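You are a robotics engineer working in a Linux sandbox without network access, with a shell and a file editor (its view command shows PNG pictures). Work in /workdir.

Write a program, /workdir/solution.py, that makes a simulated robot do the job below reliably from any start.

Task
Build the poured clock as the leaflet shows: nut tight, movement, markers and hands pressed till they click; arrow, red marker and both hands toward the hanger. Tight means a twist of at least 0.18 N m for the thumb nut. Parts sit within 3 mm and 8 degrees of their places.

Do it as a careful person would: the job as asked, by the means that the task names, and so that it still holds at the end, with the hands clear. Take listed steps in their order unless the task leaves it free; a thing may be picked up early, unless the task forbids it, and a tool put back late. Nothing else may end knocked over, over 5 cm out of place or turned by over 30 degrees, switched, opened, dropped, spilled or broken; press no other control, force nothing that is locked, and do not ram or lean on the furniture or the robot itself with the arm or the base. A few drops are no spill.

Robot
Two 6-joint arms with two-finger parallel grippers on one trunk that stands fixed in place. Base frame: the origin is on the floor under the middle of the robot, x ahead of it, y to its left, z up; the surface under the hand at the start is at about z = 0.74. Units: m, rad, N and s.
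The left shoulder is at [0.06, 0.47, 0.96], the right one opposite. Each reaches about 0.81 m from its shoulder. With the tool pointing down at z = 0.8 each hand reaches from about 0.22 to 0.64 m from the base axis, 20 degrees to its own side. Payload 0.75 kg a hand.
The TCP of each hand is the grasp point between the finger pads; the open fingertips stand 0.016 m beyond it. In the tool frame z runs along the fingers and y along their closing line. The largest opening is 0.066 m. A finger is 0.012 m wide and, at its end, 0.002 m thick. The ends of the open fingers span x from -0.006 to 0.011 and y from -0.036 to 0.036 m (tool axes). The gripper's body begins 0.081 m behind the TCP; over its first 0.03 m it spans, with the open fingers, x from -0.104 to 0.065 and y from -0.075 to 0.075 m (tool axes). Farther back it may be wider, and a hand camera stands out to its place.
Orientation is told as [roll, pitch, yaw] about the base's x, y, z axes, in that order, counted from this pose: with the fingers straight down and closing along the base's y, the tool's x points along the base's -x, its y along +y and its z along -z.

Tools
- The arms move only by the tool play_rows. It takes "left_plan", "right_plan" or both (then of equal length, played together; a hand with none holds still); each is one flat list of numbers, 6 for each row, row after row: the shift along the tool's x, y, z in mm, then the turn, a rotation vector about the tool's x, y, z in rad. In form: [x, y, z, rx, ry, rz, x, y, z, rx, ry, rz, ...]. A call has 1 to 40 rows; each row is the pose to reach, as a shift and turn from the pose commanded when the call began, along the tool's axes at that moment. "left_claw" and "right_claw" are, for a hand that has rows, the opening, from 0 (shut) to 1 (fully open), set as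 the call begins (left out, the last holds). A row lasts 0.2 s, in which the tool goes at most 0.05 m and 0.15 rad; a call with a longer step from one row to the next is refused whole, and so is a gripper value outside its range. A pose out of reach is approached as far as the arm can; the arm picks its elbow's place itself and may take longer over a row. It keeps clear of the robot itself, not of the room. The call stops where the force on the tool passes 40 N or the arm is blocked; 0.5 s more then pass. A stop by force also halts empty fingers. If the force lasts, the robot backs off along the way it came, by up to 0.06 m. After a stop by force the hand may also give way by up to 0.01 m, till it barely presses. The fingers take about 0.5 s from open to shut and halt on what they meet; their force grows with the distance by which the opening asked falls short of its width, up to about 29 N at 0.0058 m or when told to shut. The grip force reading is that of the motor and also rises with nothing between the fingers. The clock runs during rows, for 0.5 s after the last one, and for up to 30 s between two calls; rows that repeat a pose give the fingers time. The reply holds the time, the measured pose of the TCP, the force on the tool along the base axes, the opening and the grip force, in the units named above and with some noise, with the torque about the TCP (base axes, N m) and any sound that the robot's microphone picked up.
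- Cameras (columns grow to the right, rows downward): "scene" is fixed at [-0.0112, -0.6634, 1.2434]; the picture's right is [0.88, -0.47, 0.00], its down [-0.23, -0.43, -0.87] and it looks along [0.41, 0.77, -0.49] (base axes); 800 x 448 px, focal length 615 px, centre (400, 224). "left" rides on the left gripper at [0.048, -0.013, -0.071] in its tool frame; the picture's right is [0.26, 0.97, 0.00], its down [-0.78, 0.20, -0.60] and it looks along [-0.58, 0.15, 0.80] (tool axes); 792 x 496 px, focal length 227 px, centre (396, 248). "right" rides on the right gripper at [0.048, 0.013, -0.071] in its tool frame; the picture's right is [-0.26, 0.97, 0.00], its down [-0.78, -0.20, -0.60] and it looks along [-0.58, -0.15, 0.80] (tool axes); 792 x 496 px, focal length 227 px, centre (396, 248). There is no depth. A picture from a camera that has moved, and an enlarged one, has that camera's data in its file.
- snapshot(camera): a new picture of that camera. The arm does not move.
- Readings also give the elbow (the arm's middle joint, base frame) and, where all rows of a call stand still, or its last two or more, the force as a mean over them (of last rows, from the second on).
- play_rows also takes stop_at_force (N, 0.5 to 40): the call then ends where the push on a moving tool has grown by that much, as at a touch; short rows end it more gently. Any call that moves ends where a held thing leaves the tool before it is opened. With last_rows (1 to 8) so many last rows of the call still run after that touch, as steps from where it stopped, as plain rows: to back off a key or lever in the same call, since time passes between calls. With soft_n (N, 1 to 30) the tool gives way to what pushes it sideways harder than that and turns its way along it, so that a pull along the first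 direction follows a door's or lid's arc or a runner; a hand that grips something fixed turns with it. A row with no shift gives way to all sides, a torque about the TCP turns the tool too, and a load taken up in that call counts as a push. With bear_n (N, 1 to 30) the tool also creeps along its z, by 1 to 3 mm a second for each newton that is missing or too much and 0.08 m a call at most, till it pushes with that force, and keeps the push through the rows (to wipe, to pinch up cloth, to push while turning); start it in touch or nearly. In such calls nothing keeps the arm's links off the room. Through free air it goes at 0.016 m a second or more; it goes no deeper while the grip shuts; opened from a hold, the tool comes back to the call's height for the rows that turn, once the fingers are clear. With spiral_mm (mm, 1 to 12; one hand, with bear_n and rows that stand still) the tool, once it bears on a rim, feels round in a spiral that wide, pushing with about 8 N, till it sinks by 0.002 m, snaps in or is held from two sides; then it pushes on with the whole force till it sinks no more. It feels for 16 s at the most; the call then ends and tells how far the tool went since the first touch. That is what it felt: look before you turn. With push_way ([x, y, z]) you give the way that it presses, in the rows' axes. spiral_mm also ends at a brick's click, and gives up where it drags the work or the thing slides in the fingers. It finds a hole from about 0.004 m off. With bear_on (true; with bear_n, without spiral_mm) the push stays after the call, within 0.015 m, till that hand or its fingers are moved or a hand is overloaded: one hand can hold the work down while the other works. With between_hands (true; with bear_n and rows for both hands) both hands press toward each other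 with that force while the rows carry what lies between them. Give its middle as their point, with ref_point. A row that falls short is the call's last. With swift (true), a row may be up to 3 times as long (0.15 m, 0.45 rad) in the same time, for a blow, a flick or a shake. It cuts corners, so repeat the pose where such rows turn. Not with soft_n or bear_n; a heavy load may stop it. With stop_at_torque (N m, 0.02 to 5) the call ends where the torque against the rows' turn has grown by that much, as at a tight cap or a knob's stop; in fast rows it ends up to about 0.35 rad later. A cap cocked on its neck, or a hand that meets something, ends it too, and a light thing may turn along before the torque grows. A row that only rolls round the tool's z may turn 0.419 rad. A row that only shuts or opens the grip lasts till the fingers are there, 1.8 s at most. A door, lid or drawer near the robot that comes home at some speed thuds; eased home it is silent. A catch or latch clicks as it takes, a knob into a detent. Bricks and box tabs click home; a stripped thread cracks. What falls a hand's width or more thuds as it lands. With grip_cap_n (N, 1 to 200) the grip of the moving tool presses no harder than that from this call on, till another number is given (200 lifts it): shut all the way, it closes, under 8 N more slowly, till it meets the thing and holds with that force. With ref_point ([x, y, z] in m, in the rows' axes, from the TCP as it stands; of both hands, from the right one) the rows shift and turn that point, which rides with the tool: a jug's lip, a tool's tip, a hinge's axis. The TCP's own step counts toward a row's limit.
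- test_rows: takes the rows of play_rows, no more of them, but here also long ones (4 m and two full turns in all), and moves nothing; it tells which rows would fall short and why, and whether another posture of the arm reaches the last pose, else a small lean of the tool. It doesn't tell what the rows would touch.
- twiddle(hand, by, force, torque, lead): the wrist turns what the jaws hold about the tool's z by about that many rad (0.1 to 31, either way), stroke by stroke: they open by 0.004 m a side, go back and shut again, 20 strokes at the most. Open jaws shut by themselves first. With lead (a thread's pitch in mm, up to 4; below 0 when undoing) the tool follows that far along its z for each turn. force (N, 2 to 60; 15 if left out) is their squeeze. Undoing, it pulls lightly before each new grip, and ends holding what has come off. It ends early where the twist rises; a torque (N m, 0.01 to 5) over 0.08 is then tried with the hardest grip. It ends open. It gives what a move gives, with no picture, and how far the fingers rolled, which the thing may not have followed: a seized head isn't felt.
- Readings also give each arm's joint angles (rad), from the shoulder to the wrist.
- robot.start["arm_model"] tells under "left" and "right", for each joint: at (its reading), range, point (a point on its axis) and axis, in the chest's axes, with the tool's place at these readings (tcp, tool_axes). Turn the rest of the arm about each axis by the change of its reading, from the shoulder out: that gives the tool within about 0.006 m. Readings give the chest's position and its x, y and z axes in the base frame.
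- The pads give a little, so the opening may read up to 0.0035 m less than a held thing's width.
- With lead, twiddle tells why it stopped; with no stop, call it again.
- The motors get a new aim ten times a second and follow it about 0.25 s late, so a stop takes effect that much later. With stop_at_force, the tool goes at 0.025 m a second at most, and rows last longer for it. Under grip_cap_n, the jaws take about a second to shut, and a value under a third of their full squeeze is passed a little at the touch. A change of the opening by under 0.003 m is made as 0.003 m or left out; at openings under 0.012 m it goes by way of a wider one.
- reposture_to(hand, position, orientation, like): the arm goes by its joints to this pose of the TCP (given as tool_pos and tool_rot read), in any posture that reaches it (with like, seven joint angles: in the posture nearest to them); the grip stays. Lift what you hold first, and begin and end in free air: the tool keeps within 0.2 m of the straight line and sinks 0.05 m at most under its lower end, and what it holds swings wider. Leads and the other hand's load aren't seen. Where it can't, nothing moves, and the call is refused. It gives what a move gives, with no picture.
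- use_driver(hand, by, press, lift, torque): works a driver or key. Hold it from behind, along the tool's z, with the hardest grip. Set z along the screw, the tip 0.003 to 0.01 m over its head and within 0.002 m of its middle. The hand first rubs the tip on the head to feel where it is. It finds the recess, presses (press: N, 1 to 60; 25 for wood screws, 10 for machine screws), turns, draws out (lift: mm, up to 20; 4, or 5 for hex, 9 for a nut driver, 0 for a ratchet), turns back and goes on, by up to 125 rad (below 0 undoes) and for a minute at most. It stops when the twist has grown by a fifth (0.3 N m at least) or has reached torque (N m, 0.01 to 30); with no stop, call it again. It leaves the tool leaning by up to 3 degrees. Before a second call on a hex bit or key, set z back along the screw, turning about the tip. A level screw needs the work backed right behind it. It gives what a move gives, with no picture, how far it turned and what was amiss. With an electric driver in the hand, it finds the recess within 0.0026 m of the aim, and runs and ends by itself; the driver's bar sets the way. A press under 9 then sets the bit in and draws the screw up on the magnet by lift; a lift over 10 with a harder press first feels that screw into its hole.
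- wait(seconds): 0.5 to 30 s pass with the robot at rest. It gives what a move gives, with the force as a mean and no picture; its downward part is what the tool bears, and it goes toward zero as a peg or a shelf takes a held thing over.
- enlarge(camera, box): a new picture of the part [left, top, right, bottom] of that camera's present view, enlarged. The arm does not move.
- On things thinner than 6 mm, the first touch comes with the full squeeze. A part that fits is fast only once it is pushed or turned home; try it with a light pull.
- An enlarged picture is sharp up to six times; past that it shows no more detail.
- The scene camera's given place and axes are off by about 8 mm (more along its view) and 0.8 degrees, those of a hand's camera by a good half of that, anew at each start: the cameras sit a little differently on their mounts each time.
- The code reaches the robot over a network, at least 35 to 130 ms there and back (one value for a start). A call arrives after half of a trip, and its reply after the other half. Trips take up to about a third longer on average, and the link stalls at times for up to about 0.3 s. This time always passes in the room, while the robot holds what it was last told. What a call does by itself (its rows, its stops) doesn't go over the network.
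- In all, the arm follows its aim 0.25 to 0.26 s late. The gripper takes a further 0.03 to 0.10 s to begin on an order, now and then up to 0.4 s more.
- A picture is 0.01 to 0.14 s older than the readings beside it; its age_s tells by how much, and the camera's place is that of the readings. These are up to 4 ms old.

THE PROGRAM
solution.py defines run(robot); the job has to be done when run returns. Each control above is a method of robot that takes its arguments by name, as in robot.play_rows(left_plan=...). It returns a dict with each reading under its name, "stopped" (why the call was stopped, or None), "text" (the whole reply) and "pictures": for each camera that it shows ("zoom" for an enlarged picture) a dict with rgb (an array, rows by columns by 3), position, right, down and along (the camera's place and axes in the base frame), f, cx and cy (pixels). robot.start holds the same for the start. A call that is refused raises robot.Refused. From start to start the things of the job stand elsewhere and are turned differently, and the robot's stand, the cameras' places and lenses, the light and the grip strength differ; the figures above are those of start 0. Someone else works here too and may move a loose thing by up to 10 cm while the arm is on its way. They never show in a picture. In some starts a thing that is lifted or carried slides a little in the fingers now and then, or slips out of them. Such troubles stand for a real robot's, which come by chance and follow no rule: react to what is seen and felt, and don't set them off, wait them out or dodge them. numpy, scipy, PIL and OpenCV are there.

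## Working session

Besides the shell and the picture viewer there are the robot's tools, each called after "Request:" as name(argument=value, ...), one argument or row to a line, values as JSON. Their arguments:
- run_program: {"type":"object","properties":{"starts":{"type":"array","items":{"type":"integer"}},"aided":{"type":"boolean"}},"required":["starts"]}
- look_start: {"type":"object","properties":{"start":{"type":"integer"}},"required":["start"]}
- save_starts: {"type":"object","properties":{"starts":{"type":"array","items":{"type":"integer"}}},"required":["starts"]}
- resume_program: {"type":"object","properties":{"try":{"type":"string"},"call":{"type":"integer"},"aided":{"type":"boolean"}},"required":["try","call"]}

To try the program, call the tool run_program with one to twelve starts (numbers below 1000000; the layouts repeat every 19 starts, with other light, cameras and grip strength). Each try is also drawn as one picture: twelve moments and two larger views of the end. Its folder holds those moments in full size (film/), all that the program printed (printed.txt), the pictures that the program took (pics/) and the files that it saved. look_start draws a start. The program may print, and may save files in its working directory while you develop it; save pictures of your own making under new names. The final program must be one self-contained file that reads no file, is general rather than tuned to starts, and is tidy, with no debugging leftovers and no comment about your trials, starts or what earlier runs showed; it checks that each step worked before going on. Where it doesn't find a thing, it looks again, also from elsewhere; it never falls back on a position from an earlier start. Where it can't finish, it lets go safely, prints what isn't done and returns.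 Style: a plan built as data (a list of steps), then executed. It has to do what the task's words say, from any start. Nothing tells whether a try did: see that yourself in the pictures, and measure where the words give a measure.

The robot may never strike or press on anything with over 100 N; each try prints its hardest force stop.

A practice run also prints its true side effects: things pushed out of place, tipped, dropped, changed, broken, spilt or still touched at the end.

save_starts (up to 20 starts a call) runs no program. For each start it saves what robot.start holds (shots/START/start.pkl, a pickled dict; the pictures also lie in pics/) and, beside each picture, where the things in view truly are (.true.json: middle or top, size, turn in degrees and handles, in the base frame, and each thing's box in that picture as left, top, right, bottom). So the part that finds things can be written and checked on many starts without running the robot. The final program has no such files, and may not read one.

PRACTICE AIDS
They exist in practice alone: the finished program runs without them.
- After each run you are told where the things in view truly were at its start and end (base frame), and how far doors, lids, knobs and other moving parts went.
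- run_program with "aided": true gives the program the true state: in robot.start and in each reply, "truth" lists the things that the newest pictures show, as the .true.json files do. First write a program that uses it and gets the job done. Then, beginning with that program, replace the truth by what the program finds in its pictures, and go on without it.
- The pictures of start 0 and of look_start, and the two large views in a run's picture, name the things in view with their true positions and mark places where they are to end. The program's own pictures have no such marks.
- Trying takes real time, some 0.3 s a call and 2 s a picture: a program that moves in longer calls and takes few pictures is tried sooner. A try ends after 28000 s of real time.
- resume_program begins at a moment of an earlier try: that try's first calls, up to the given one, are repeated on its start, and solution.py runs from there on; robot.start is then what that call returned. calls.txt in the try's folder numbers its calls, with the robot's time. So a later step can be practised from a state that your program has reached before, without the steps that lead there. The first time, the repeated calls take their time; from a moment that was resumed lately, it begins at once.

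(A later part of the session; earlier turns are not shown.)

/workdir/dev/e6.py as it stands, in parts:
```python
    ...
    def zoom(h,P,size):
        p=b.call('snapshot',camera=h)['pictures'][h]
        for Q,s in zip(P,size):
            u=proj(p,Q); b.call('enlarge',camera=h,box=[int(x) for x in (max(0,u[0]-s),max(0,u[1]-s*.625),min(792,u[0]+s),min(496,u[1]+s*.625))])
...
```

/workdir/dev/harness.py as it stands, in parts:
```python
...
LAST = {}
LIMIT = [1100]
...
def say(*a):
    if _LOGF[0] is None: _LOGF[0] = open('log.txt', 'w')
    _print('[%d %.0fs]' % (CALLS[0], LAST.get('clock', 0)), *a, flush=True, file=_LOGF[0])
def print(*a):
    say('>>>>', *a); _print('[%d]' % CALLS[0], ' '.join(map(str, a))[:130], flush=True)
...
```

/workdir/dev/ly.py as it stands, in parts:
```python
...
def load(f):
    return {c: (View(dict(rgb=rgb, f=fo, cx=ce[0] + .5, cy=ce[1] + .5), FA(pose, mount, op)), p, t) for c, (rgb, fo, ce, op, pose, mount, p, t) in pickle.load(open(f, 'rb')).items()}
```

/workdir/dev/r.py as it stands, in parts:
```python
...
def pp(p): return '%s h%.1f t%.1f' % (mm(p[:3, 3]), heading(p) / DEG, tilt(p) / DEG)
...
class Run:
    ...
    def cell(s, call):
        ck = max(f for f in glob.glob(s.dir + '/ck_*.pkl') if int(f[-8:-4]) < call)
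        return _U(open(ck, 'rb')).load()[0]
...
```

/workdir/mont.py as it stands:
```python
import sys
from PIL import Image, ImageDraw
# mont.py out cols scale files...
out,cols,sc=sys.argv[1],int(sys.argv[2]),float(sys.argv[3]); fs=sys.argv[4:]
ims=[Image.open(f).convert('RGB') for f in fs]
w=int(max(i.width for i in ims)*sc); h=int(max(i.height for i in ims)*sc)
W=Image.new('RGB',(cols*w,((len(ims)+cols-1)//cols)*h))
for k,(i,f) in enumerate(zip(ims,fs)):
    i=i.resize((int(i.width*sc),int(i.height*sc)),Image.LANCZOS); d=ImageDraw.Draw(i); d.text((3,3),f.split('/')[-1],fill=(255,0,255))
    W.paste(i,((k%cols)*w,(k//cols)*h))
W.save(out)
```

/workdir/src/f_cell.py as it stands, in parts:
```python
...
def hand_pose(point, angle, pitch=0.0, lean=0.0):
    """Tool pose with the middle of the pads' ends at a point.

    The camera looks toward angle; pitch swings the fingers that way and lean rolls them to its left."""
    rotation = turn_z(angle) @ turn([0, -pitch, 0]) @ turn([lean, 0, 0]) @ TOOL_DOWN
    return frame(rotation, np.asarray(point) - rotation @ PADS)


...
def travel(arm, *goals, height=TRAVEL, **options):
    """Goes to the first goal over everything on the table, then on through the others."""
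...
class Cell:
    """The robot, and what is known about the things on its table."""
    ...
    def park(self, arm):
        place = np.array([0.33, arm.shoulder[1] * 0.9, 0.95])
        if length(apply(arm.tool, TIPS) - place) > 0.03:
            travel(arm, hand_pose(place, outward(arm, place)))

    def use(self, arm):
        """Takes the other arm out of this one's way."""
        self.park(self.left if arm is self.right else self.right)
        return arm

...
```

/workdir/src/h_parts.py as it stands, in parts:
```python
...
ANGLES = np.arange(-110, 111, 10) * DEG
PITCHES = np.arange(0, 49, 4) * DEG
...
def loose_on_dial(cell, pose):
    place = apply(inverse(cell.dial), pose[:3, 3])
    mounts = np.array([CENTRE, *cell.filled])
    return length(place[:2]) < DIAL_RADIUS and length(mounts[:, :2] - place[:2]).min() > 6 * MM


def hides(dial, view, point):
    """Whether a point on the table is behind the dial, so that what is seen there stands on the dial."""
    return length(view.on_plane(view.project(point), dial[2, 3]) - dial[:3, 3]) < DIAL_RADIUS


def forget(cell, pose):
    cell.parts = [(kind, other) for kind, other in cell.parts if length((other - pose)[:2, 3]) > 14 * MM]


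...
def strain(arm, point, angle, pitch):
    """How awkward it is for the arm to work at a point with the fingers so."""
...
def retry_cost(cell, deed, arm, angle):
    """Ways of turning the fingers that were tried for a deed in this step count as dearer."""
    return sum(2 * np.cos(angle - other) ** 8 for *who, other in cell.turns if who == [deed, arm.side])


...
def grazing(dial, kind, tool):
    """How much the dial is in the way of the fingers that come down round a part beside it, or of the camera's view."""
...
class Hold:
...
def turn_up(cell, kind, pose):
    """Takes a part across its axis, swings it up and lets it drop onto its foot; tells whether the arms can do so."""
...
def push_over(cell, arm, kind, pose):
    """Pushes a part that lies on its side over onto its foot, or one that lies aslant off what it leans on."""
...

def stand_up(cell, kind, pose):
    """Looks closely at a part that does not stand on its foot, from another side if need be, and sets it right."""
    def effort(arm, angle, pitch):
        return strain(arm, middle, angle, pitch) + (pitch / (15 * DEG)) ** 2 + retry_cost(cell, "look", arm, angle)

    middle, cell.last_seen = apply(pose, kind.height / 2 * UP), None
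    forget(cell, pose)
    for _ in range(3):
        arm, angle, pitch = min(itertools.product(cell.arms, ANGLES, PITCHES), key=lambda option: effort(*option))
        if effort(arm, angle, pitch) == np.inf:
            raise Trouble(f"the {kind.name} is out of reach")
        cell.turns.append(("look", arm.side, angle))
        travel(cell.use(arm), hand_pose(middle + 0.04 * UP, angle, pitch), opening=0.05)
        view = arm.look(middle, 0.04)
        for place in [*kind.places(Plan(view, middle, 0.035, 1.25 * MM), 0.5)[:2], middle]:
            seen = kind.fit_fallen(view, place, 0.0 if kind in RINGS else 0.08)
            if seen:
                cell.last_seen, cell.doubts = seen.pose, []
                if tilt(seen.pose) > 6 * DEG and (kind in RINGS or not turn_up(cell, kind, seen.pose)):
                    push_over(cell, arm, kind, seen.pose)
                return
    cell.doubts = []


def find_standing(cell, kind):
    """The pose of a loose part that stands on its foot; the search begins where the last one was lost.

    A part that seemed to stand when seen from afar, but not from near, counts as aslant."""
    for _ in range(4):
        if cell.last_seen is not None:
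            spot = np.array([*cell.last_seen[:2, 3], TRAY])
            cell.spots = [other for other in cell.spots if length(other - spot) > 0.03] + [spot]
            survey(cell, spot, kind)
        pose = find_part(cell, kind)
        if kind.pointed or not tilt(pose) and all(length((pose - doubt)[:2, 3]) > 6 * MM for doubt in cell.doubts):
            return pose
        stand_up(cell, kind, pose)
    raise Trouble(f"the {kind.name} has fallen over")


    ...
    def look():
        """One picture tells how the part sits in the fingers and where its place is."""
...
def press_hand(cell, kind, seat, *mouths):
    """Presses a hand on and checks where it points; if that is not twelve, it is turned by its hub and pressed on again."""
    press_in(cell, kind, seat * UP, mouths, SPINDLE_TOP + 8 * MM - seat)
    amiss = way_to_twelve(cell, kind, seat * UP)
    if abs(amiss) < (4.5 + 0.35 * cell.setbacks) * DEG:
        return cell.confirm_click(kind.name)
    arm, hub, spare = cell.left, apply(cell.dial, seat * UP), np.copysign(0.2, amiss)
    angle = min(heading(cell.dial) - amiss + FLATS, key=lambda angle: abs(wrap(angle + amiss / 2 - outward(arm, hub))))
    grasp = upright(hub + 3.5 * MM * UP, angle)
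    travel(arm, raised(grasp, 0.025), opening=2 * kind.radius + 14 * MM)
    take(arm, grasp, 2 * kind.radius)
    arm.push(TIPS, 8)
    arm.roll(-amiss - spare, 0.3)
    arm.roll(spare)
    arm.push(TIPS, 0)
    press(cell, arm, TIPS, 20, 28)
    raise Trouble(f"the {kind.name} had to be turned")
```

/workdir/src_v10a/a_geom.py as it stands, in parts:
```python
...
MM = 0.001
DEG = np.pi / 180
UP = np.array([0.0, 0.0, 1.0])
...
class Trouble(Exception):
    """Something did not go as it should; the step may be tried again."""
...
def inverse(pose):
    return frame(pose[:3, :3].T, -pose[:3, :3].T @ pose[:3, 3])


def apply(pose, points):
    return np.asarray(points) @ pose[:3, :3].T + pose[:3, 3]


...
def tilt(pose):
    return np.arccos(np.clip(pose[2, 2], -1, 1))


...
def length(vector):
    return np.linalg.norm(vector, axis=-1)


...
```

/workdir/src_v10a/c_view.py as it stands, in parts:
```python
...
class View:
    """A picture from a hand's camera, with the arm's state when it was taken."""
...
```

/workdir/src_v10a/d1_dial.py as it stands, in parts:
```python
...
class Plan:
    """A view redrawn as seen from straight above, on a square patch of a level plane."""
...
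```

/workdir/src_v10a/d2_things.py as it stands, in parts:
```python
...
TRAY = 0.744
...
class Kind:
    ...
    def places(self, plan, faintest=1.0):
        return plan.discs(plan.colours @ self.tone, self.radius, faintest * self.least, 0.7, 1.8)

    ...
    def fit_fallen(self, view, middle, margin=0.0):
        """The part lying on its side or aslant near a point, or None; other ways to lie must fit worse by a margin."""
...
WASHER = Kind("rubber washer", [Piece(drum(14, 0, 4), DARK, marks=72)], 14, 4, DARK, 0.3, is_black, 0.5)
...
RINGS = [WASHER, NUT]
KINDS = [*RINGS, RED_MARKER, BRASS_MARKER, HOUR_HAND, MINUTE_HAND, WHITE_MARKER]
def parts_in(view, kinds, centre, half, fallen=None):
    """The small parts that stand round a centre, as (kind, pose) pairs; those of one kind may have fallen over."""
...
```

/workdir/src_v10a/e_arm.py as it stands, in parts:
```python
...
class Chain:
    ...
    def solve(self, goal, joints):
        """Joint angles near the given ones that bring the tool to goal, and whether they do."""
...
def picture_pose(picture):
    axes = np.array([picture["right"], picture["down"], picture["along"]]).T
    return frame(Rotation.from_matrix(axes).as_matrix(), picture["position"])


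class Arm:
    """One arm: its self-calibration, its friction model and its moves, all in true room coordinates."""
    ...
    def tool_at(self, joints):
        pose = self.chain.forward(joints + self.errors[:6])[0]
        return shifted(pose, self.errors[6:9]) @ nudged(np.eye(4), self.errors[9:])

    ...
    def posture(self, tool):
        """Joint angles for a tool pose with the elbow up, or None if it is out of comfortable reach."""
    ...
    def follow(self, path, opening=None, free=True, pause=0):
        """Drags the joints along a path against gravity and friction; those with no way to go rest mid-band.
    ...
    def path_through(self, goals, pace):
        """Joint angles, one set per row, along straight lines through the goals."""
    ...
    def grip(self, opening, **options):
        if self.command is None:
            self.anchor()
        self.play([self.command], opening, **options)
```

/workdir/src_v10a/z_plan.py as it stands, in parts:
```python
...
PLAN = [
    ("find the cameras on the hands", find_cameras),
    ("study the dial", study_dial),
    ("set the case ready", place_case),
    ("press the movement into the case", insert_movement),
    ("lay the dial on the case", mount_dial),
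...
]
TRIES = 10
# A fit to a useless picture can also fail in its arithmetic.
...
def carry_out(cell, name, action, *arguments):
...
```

View /workdir/pics/m.png

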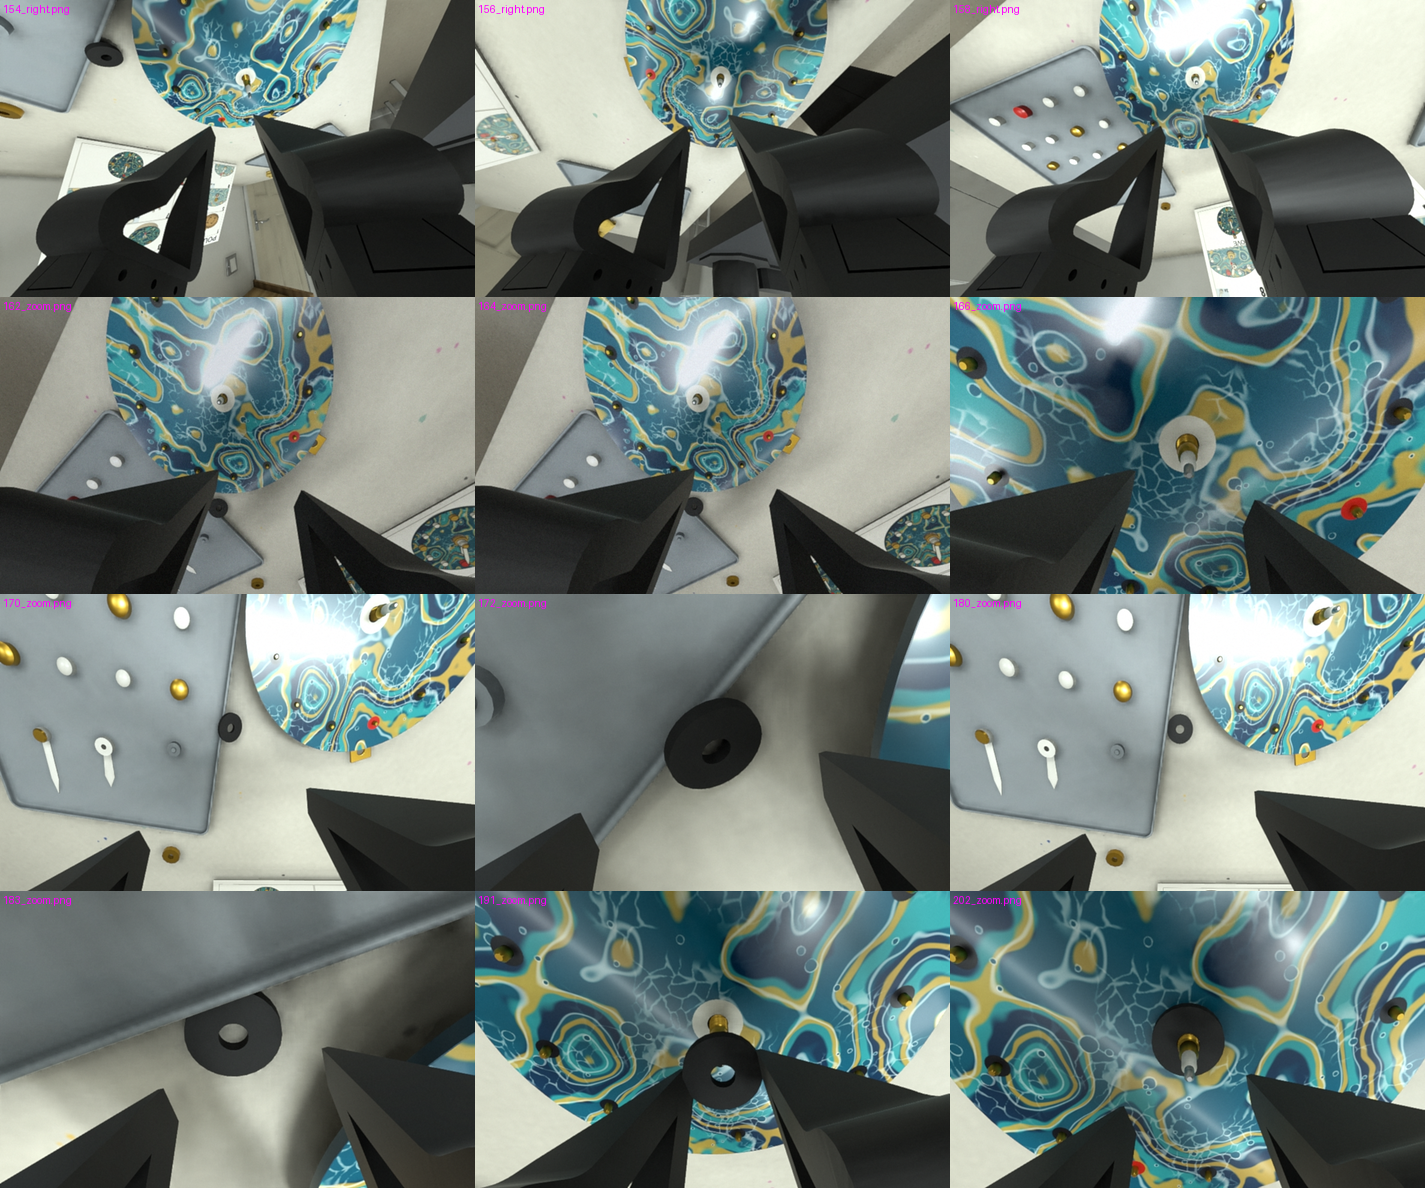

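```bash
cd /workdir && cat > dev/w2.py <<'E'
exec(open('/workdir/dev/r.py').read())
R = Run('076_start125'); cell = R.cell(240); arm = cell.right
def view_of(f):
    j = json.load(open(f[:-4] + '.json')); j['rgb'] = np.array(Image.open(f).convert('RGB'))
    tool = picture_pose(j) @ inverse(arm.nominal_mount)
    q = arm.posture(tool)
    if q is None: return None
    arm.joints = arm.chain.solve(tool, q)[0]; arm.opening = 0.066
    return View(j, arm)
if __name__ == '__main__':
  for f in sorted(glob.glob('/workdir/runs/071_start125/pics/*zoom.png'))[8:]:
    j = json.load(open(f[:-4] + '.json'))
    if j['position'][2] < 0.98 or j['position'][1] > 0.05: continue
    view = view_of(f)
    if view is None: continue
    spot = np.array([0.425, -0.06, TRAY]); middle = cell.dial[:3, 3]
    a = [(k, p) for k, p in parts_in(view, KINDS, spot, 0.2, WASHER) if k is WASHER]
    b = [(k, p) for k, p in parts_in(view, KINDS, middle, 0.11, WASHER) if k is WASHER]
    print(f[-12:], np.round(j['position'], 2), [(pp(p), bool(hides(cell.dial, view, p[:3, 3]))) for k, p in a], '| dial', [(pp(p), bool(loose_on_dial(cell, p))) for k, p in b])
E
python3 dev/w2.py; python3 mont.py pics/m.png 4 0.45 $(ls runs/071_start125/pics/*.png | sort -V | sed -n '40,63p')
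```

```text
103_zoom.png [ 0.31 -0.02  1.01] [('[ 450.7 -129.3  750.6] h-5.1 t0.0', False)] | dial []
118_zoom.png [ 0.32 -0.18  1.04] [('[ 451.1 -127.8  748.3] h0.3 t0.0', False)] | dial []
140_zoom.png [ 0.32 -0.03  1.04] [('[423.2 -67.2 750.6] h7.1 t0.0', False), ('[264.5  83.3 753.6] h4.3 t27.0', True)] | dial []
154_zoom.png [ 0.38 -0.08  1.04] [('[424.9 -67.5 745.3] h-14.6 t43.8', False)] | dial [('[417.  -70.7 779. ] h-2.8 t42.3', False)]
175_zoom.png [ 0.38 -0.09  1.04] [('[424.8 -67.8 745.8] h-16.5 t45.0', False)] | dial []
197_zoom.png [ 0.38 -0.07  1.04] [('[423.5 -61.5 746.5] h-0.2 t0.0', False)] | dial [('[416.6 -62.5 780.5] h13.3 t34.9', False)]
214_zoom.png [ 0.38 -0.08  1.04] [('[423.4 -62.1 745.6] h-10.7 t0.0', False), ('[337.  -67.8 755.4] h-5.5 t89.8', False)] | dial [('[418.6 -65.4 781.4] h-8.5 t29.6', False)]
236_zoom.png [ 0.38 -0.08  1.04] [('[423.2 -61.8 746.6] h-11.2 t0.0', False)] | dial [('[418.4 -65.1 781.3] h-12.8 t45.8', False)]
241_zoom.png [ 0.38 -0.08  1.04] [('[423.2 -62.2 746.8] h-13.2 t0.0', False)] | dial [('[417.1 -65.5 781.1] h8.7 t28.3', False)]
256_zoom.png [ 0.38 -0.07  1.04] [('[423.9 -60.3 747.3] h-12.8 t0.0', False), ('[337.4 -65.3 755.6] h-5.6 t89.5', False)] | dial [('[417.9 -63.1 777.8] h4.5 t39.4', False)]
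275_zoom.png [ 0.38 -0.08  1.05] [('[424.2 -60.3 747.1] h-13.5 t0.0', False)] | dial [('[340.3 -70.  779.6] h-5.7 t89.8', False)]
288_zoom.png [ 0.38 -0.08  1.04] [('[424.5 -60.3 746.5] h-11.3 t0.0', False), ('[342.  -65.8 755.7] h-5.5 t89.5', False)] | dial [('[417.7 -62.9 779.5] h14.0 t31.3', False)]
315_zoom.png [ 0.38 -0.08  1.04] [('[424.7 -60.5 746.4] h-9.7 t0.0', False), ('[341.4 -65.9 755.6] h-5.5 t89.5', False)] | dial [('[419.8 -63.8 779.9] h9.2 t44.9', False)]
```

View /workdir/pics/m.png

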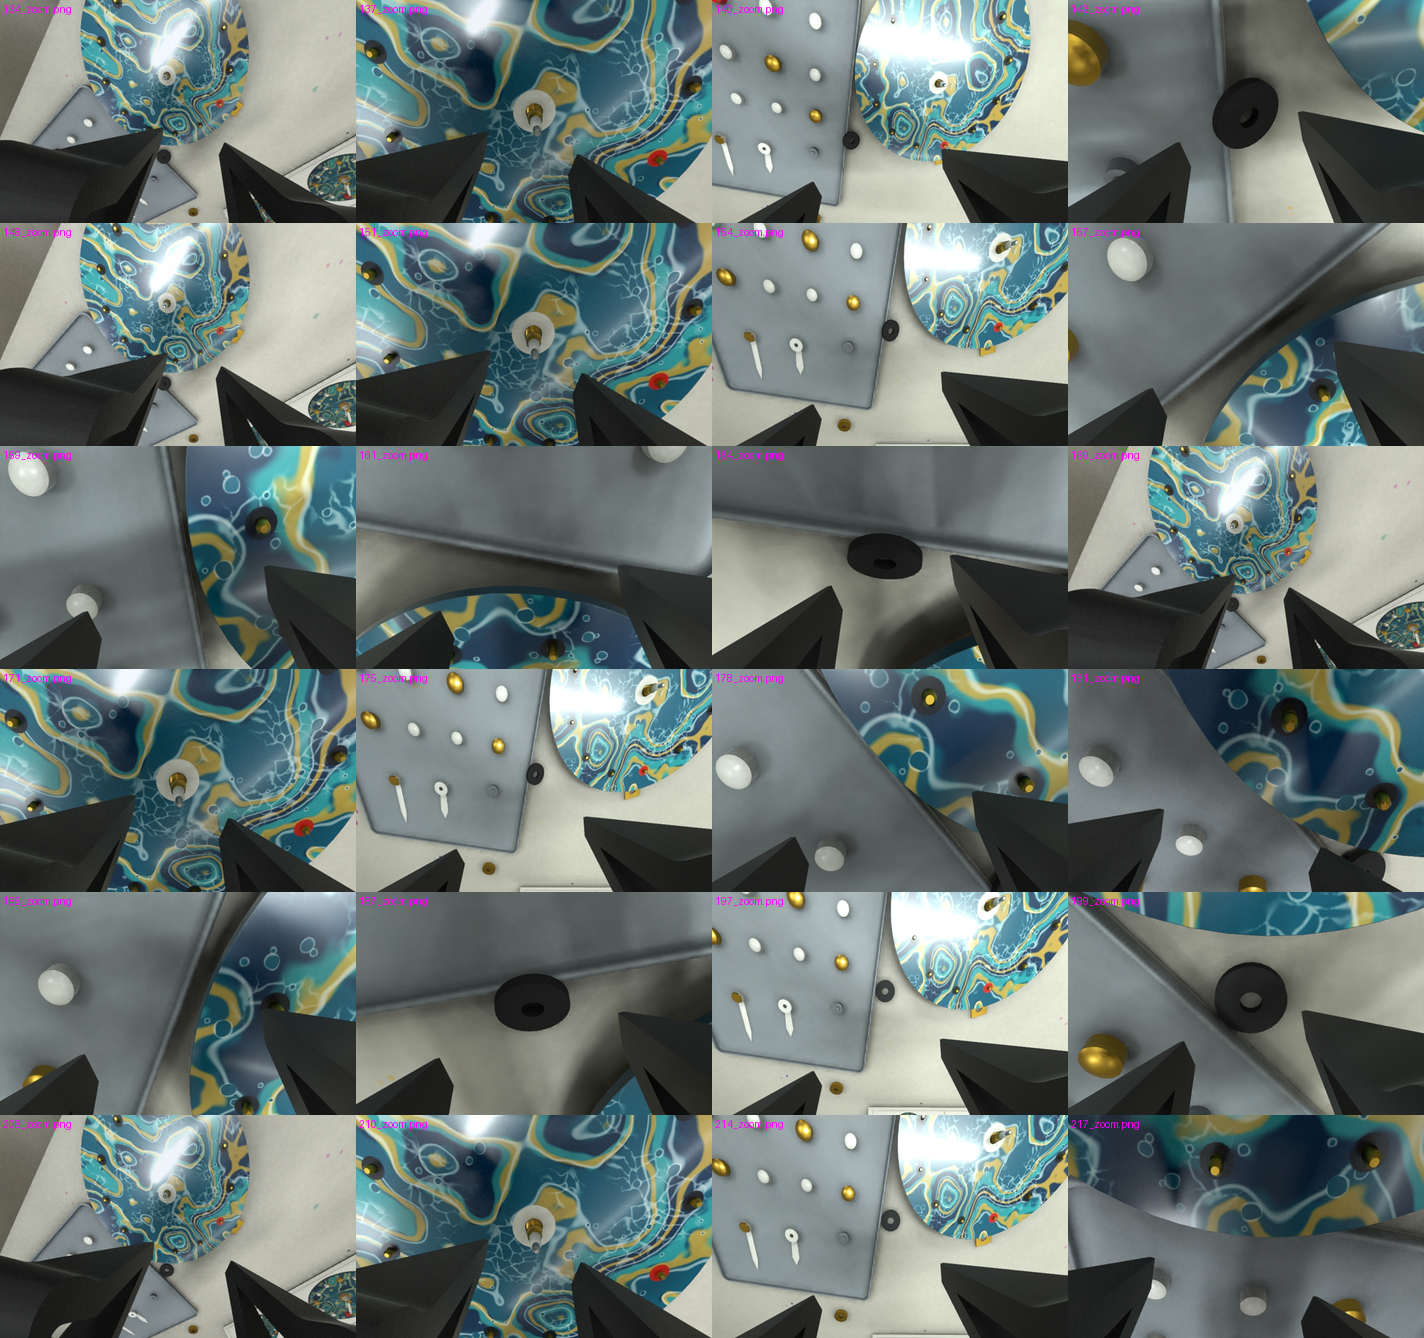

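```bash
cd /workdir && python3 - <<'E'
p='src/h_parts.py'; s=open(p).read()
old=s[s.index('def stand_up('):s.index('def find_standing(')]
new='''def stand_up(cell, kind, pose):
    """Looks closely at a part that does not stand on its foot, from another side if need be, and sets it right."""
    def effort(arm, angle, pitch):
        tight = min(grazing(cell.dial, kind, hand_pose(middle, angle, pitch)), 3)
        return strain(arm, middle, angle, pitch) + (pitch / (15 * DEG)) ** 2 + retry_cost(cell, "look", arm, angle) + tight

    middle, cell.last_seen = apply(pose, kind.height / 2 * UP), None
    cell.doubts = [doubt for doubt in cell.doubts if length((pose - doubt)[:2, 3]) > 6 * MM]
    forget(cell, pose)
    for _ in range(3):
        arm, angle, pitch = min(itertools.product(cell.arms, ANGLES, PITCHES), key=lambda option: effort(*option))
        if effort(arm, angle, pitch) == np.inf:
            raise Trouble(f"the {kind.name} is out of reach")
        cell.turns.append(("look", arm.side, angle))
        travel(cell.use(arm), hand_pose(middle + 0.04 * UP, angle, pitch), opening=0.05)
        view = arm.look(middle, 0.04)
        for place in [*kind.places(Plan(view, middle, 0.035, 1.25 * MM), 0.5)[:2], middle]:
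            seen = kind.fit_fallen(view, place, 0.0 if kind in RINGS else 0.08)
            if seen:
                cell.last_seen = seen.pose
                if tilt(seen.pose) > 6 * DEG and (kind in RINGS or not turn_up(cell, kind, seen.pose)):
                    push_over(cell, arm, kind, seen.pose)
                return


'''
s=s.replace(old,new)
s=s.replace('(4.5 + 0.35 * cell.setbacks)','(4.5 + 0.25 * cell.setbacks)')
open(p,'w').write(s)
p='src/z_plan.py'; s=open(p).read(); s=s.replace('TRIES = 10','TRIES = 13'); open(p,'w').write(s)
E
cat > dev/g1.py <<'E'
GAP = {}
_move2 = Arm.move
def _gap_move(self, *goals, **k):
    cell = LAST.get('cell'); load = cell and cell.load
    if load and load.arm is self and GAP.get(load.name) and not cell.setbacks:
        path = self.path_through(goals, k.get('pace', 0.04))
        y = cell.tray_edge + GAP[load.name][0] * MM
        fine = self.path_through(goals, 0.004)
        ys = np.array([(self.tool_at(q) @ load.held)[1, 3] for q in fine])
        if ys[0] < y < ys[-1]:
            GAP[load.name].pop(0); n = int(np.argmax(ys > y))
            self.follow(fine[:n:8] + [fine[n]]); say('   INJECTED DROP', load.name, pp(load.pose), 'edge', cell.tray_edge)
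            self.follow(fine[n + 1:n + 3] or fine[-1:], opening=load.width + 0.012); self.grip(0)
            raise Trouble('injected drop')
    return _move2(self, *goals, **k)
Arm.move = _gap_move
def experiment(robot):
    LIMIT[0] = 2200
    rng = np.random.default_rng(int(abs(robot.start['left_tool_pos'][0]) * 1e4 + abs(robot.start['left_force'][0]) * 10 + robot.start['pictures']['scene']['rgb'][100, 100, 0]))
    for name in ('rubber washer', 'thumb nut', 'red marker', 'brass marker', 'white marker'):
        GAP[name] = list(rng.uniform(-14, 22, 1))
    cell = Cell(robot)
    for k, step in enumerate(PLAN):
        if k in (11, 12): continue
        if k > 13: break
        if not carry_out(cell, *step):
            print('FAILED', step[0])
            if k < 9: break
    for arm in cell.arms: cell.park(arm)
E
./build.sh dev/g1.py
```

```text
2674 solution.py
```

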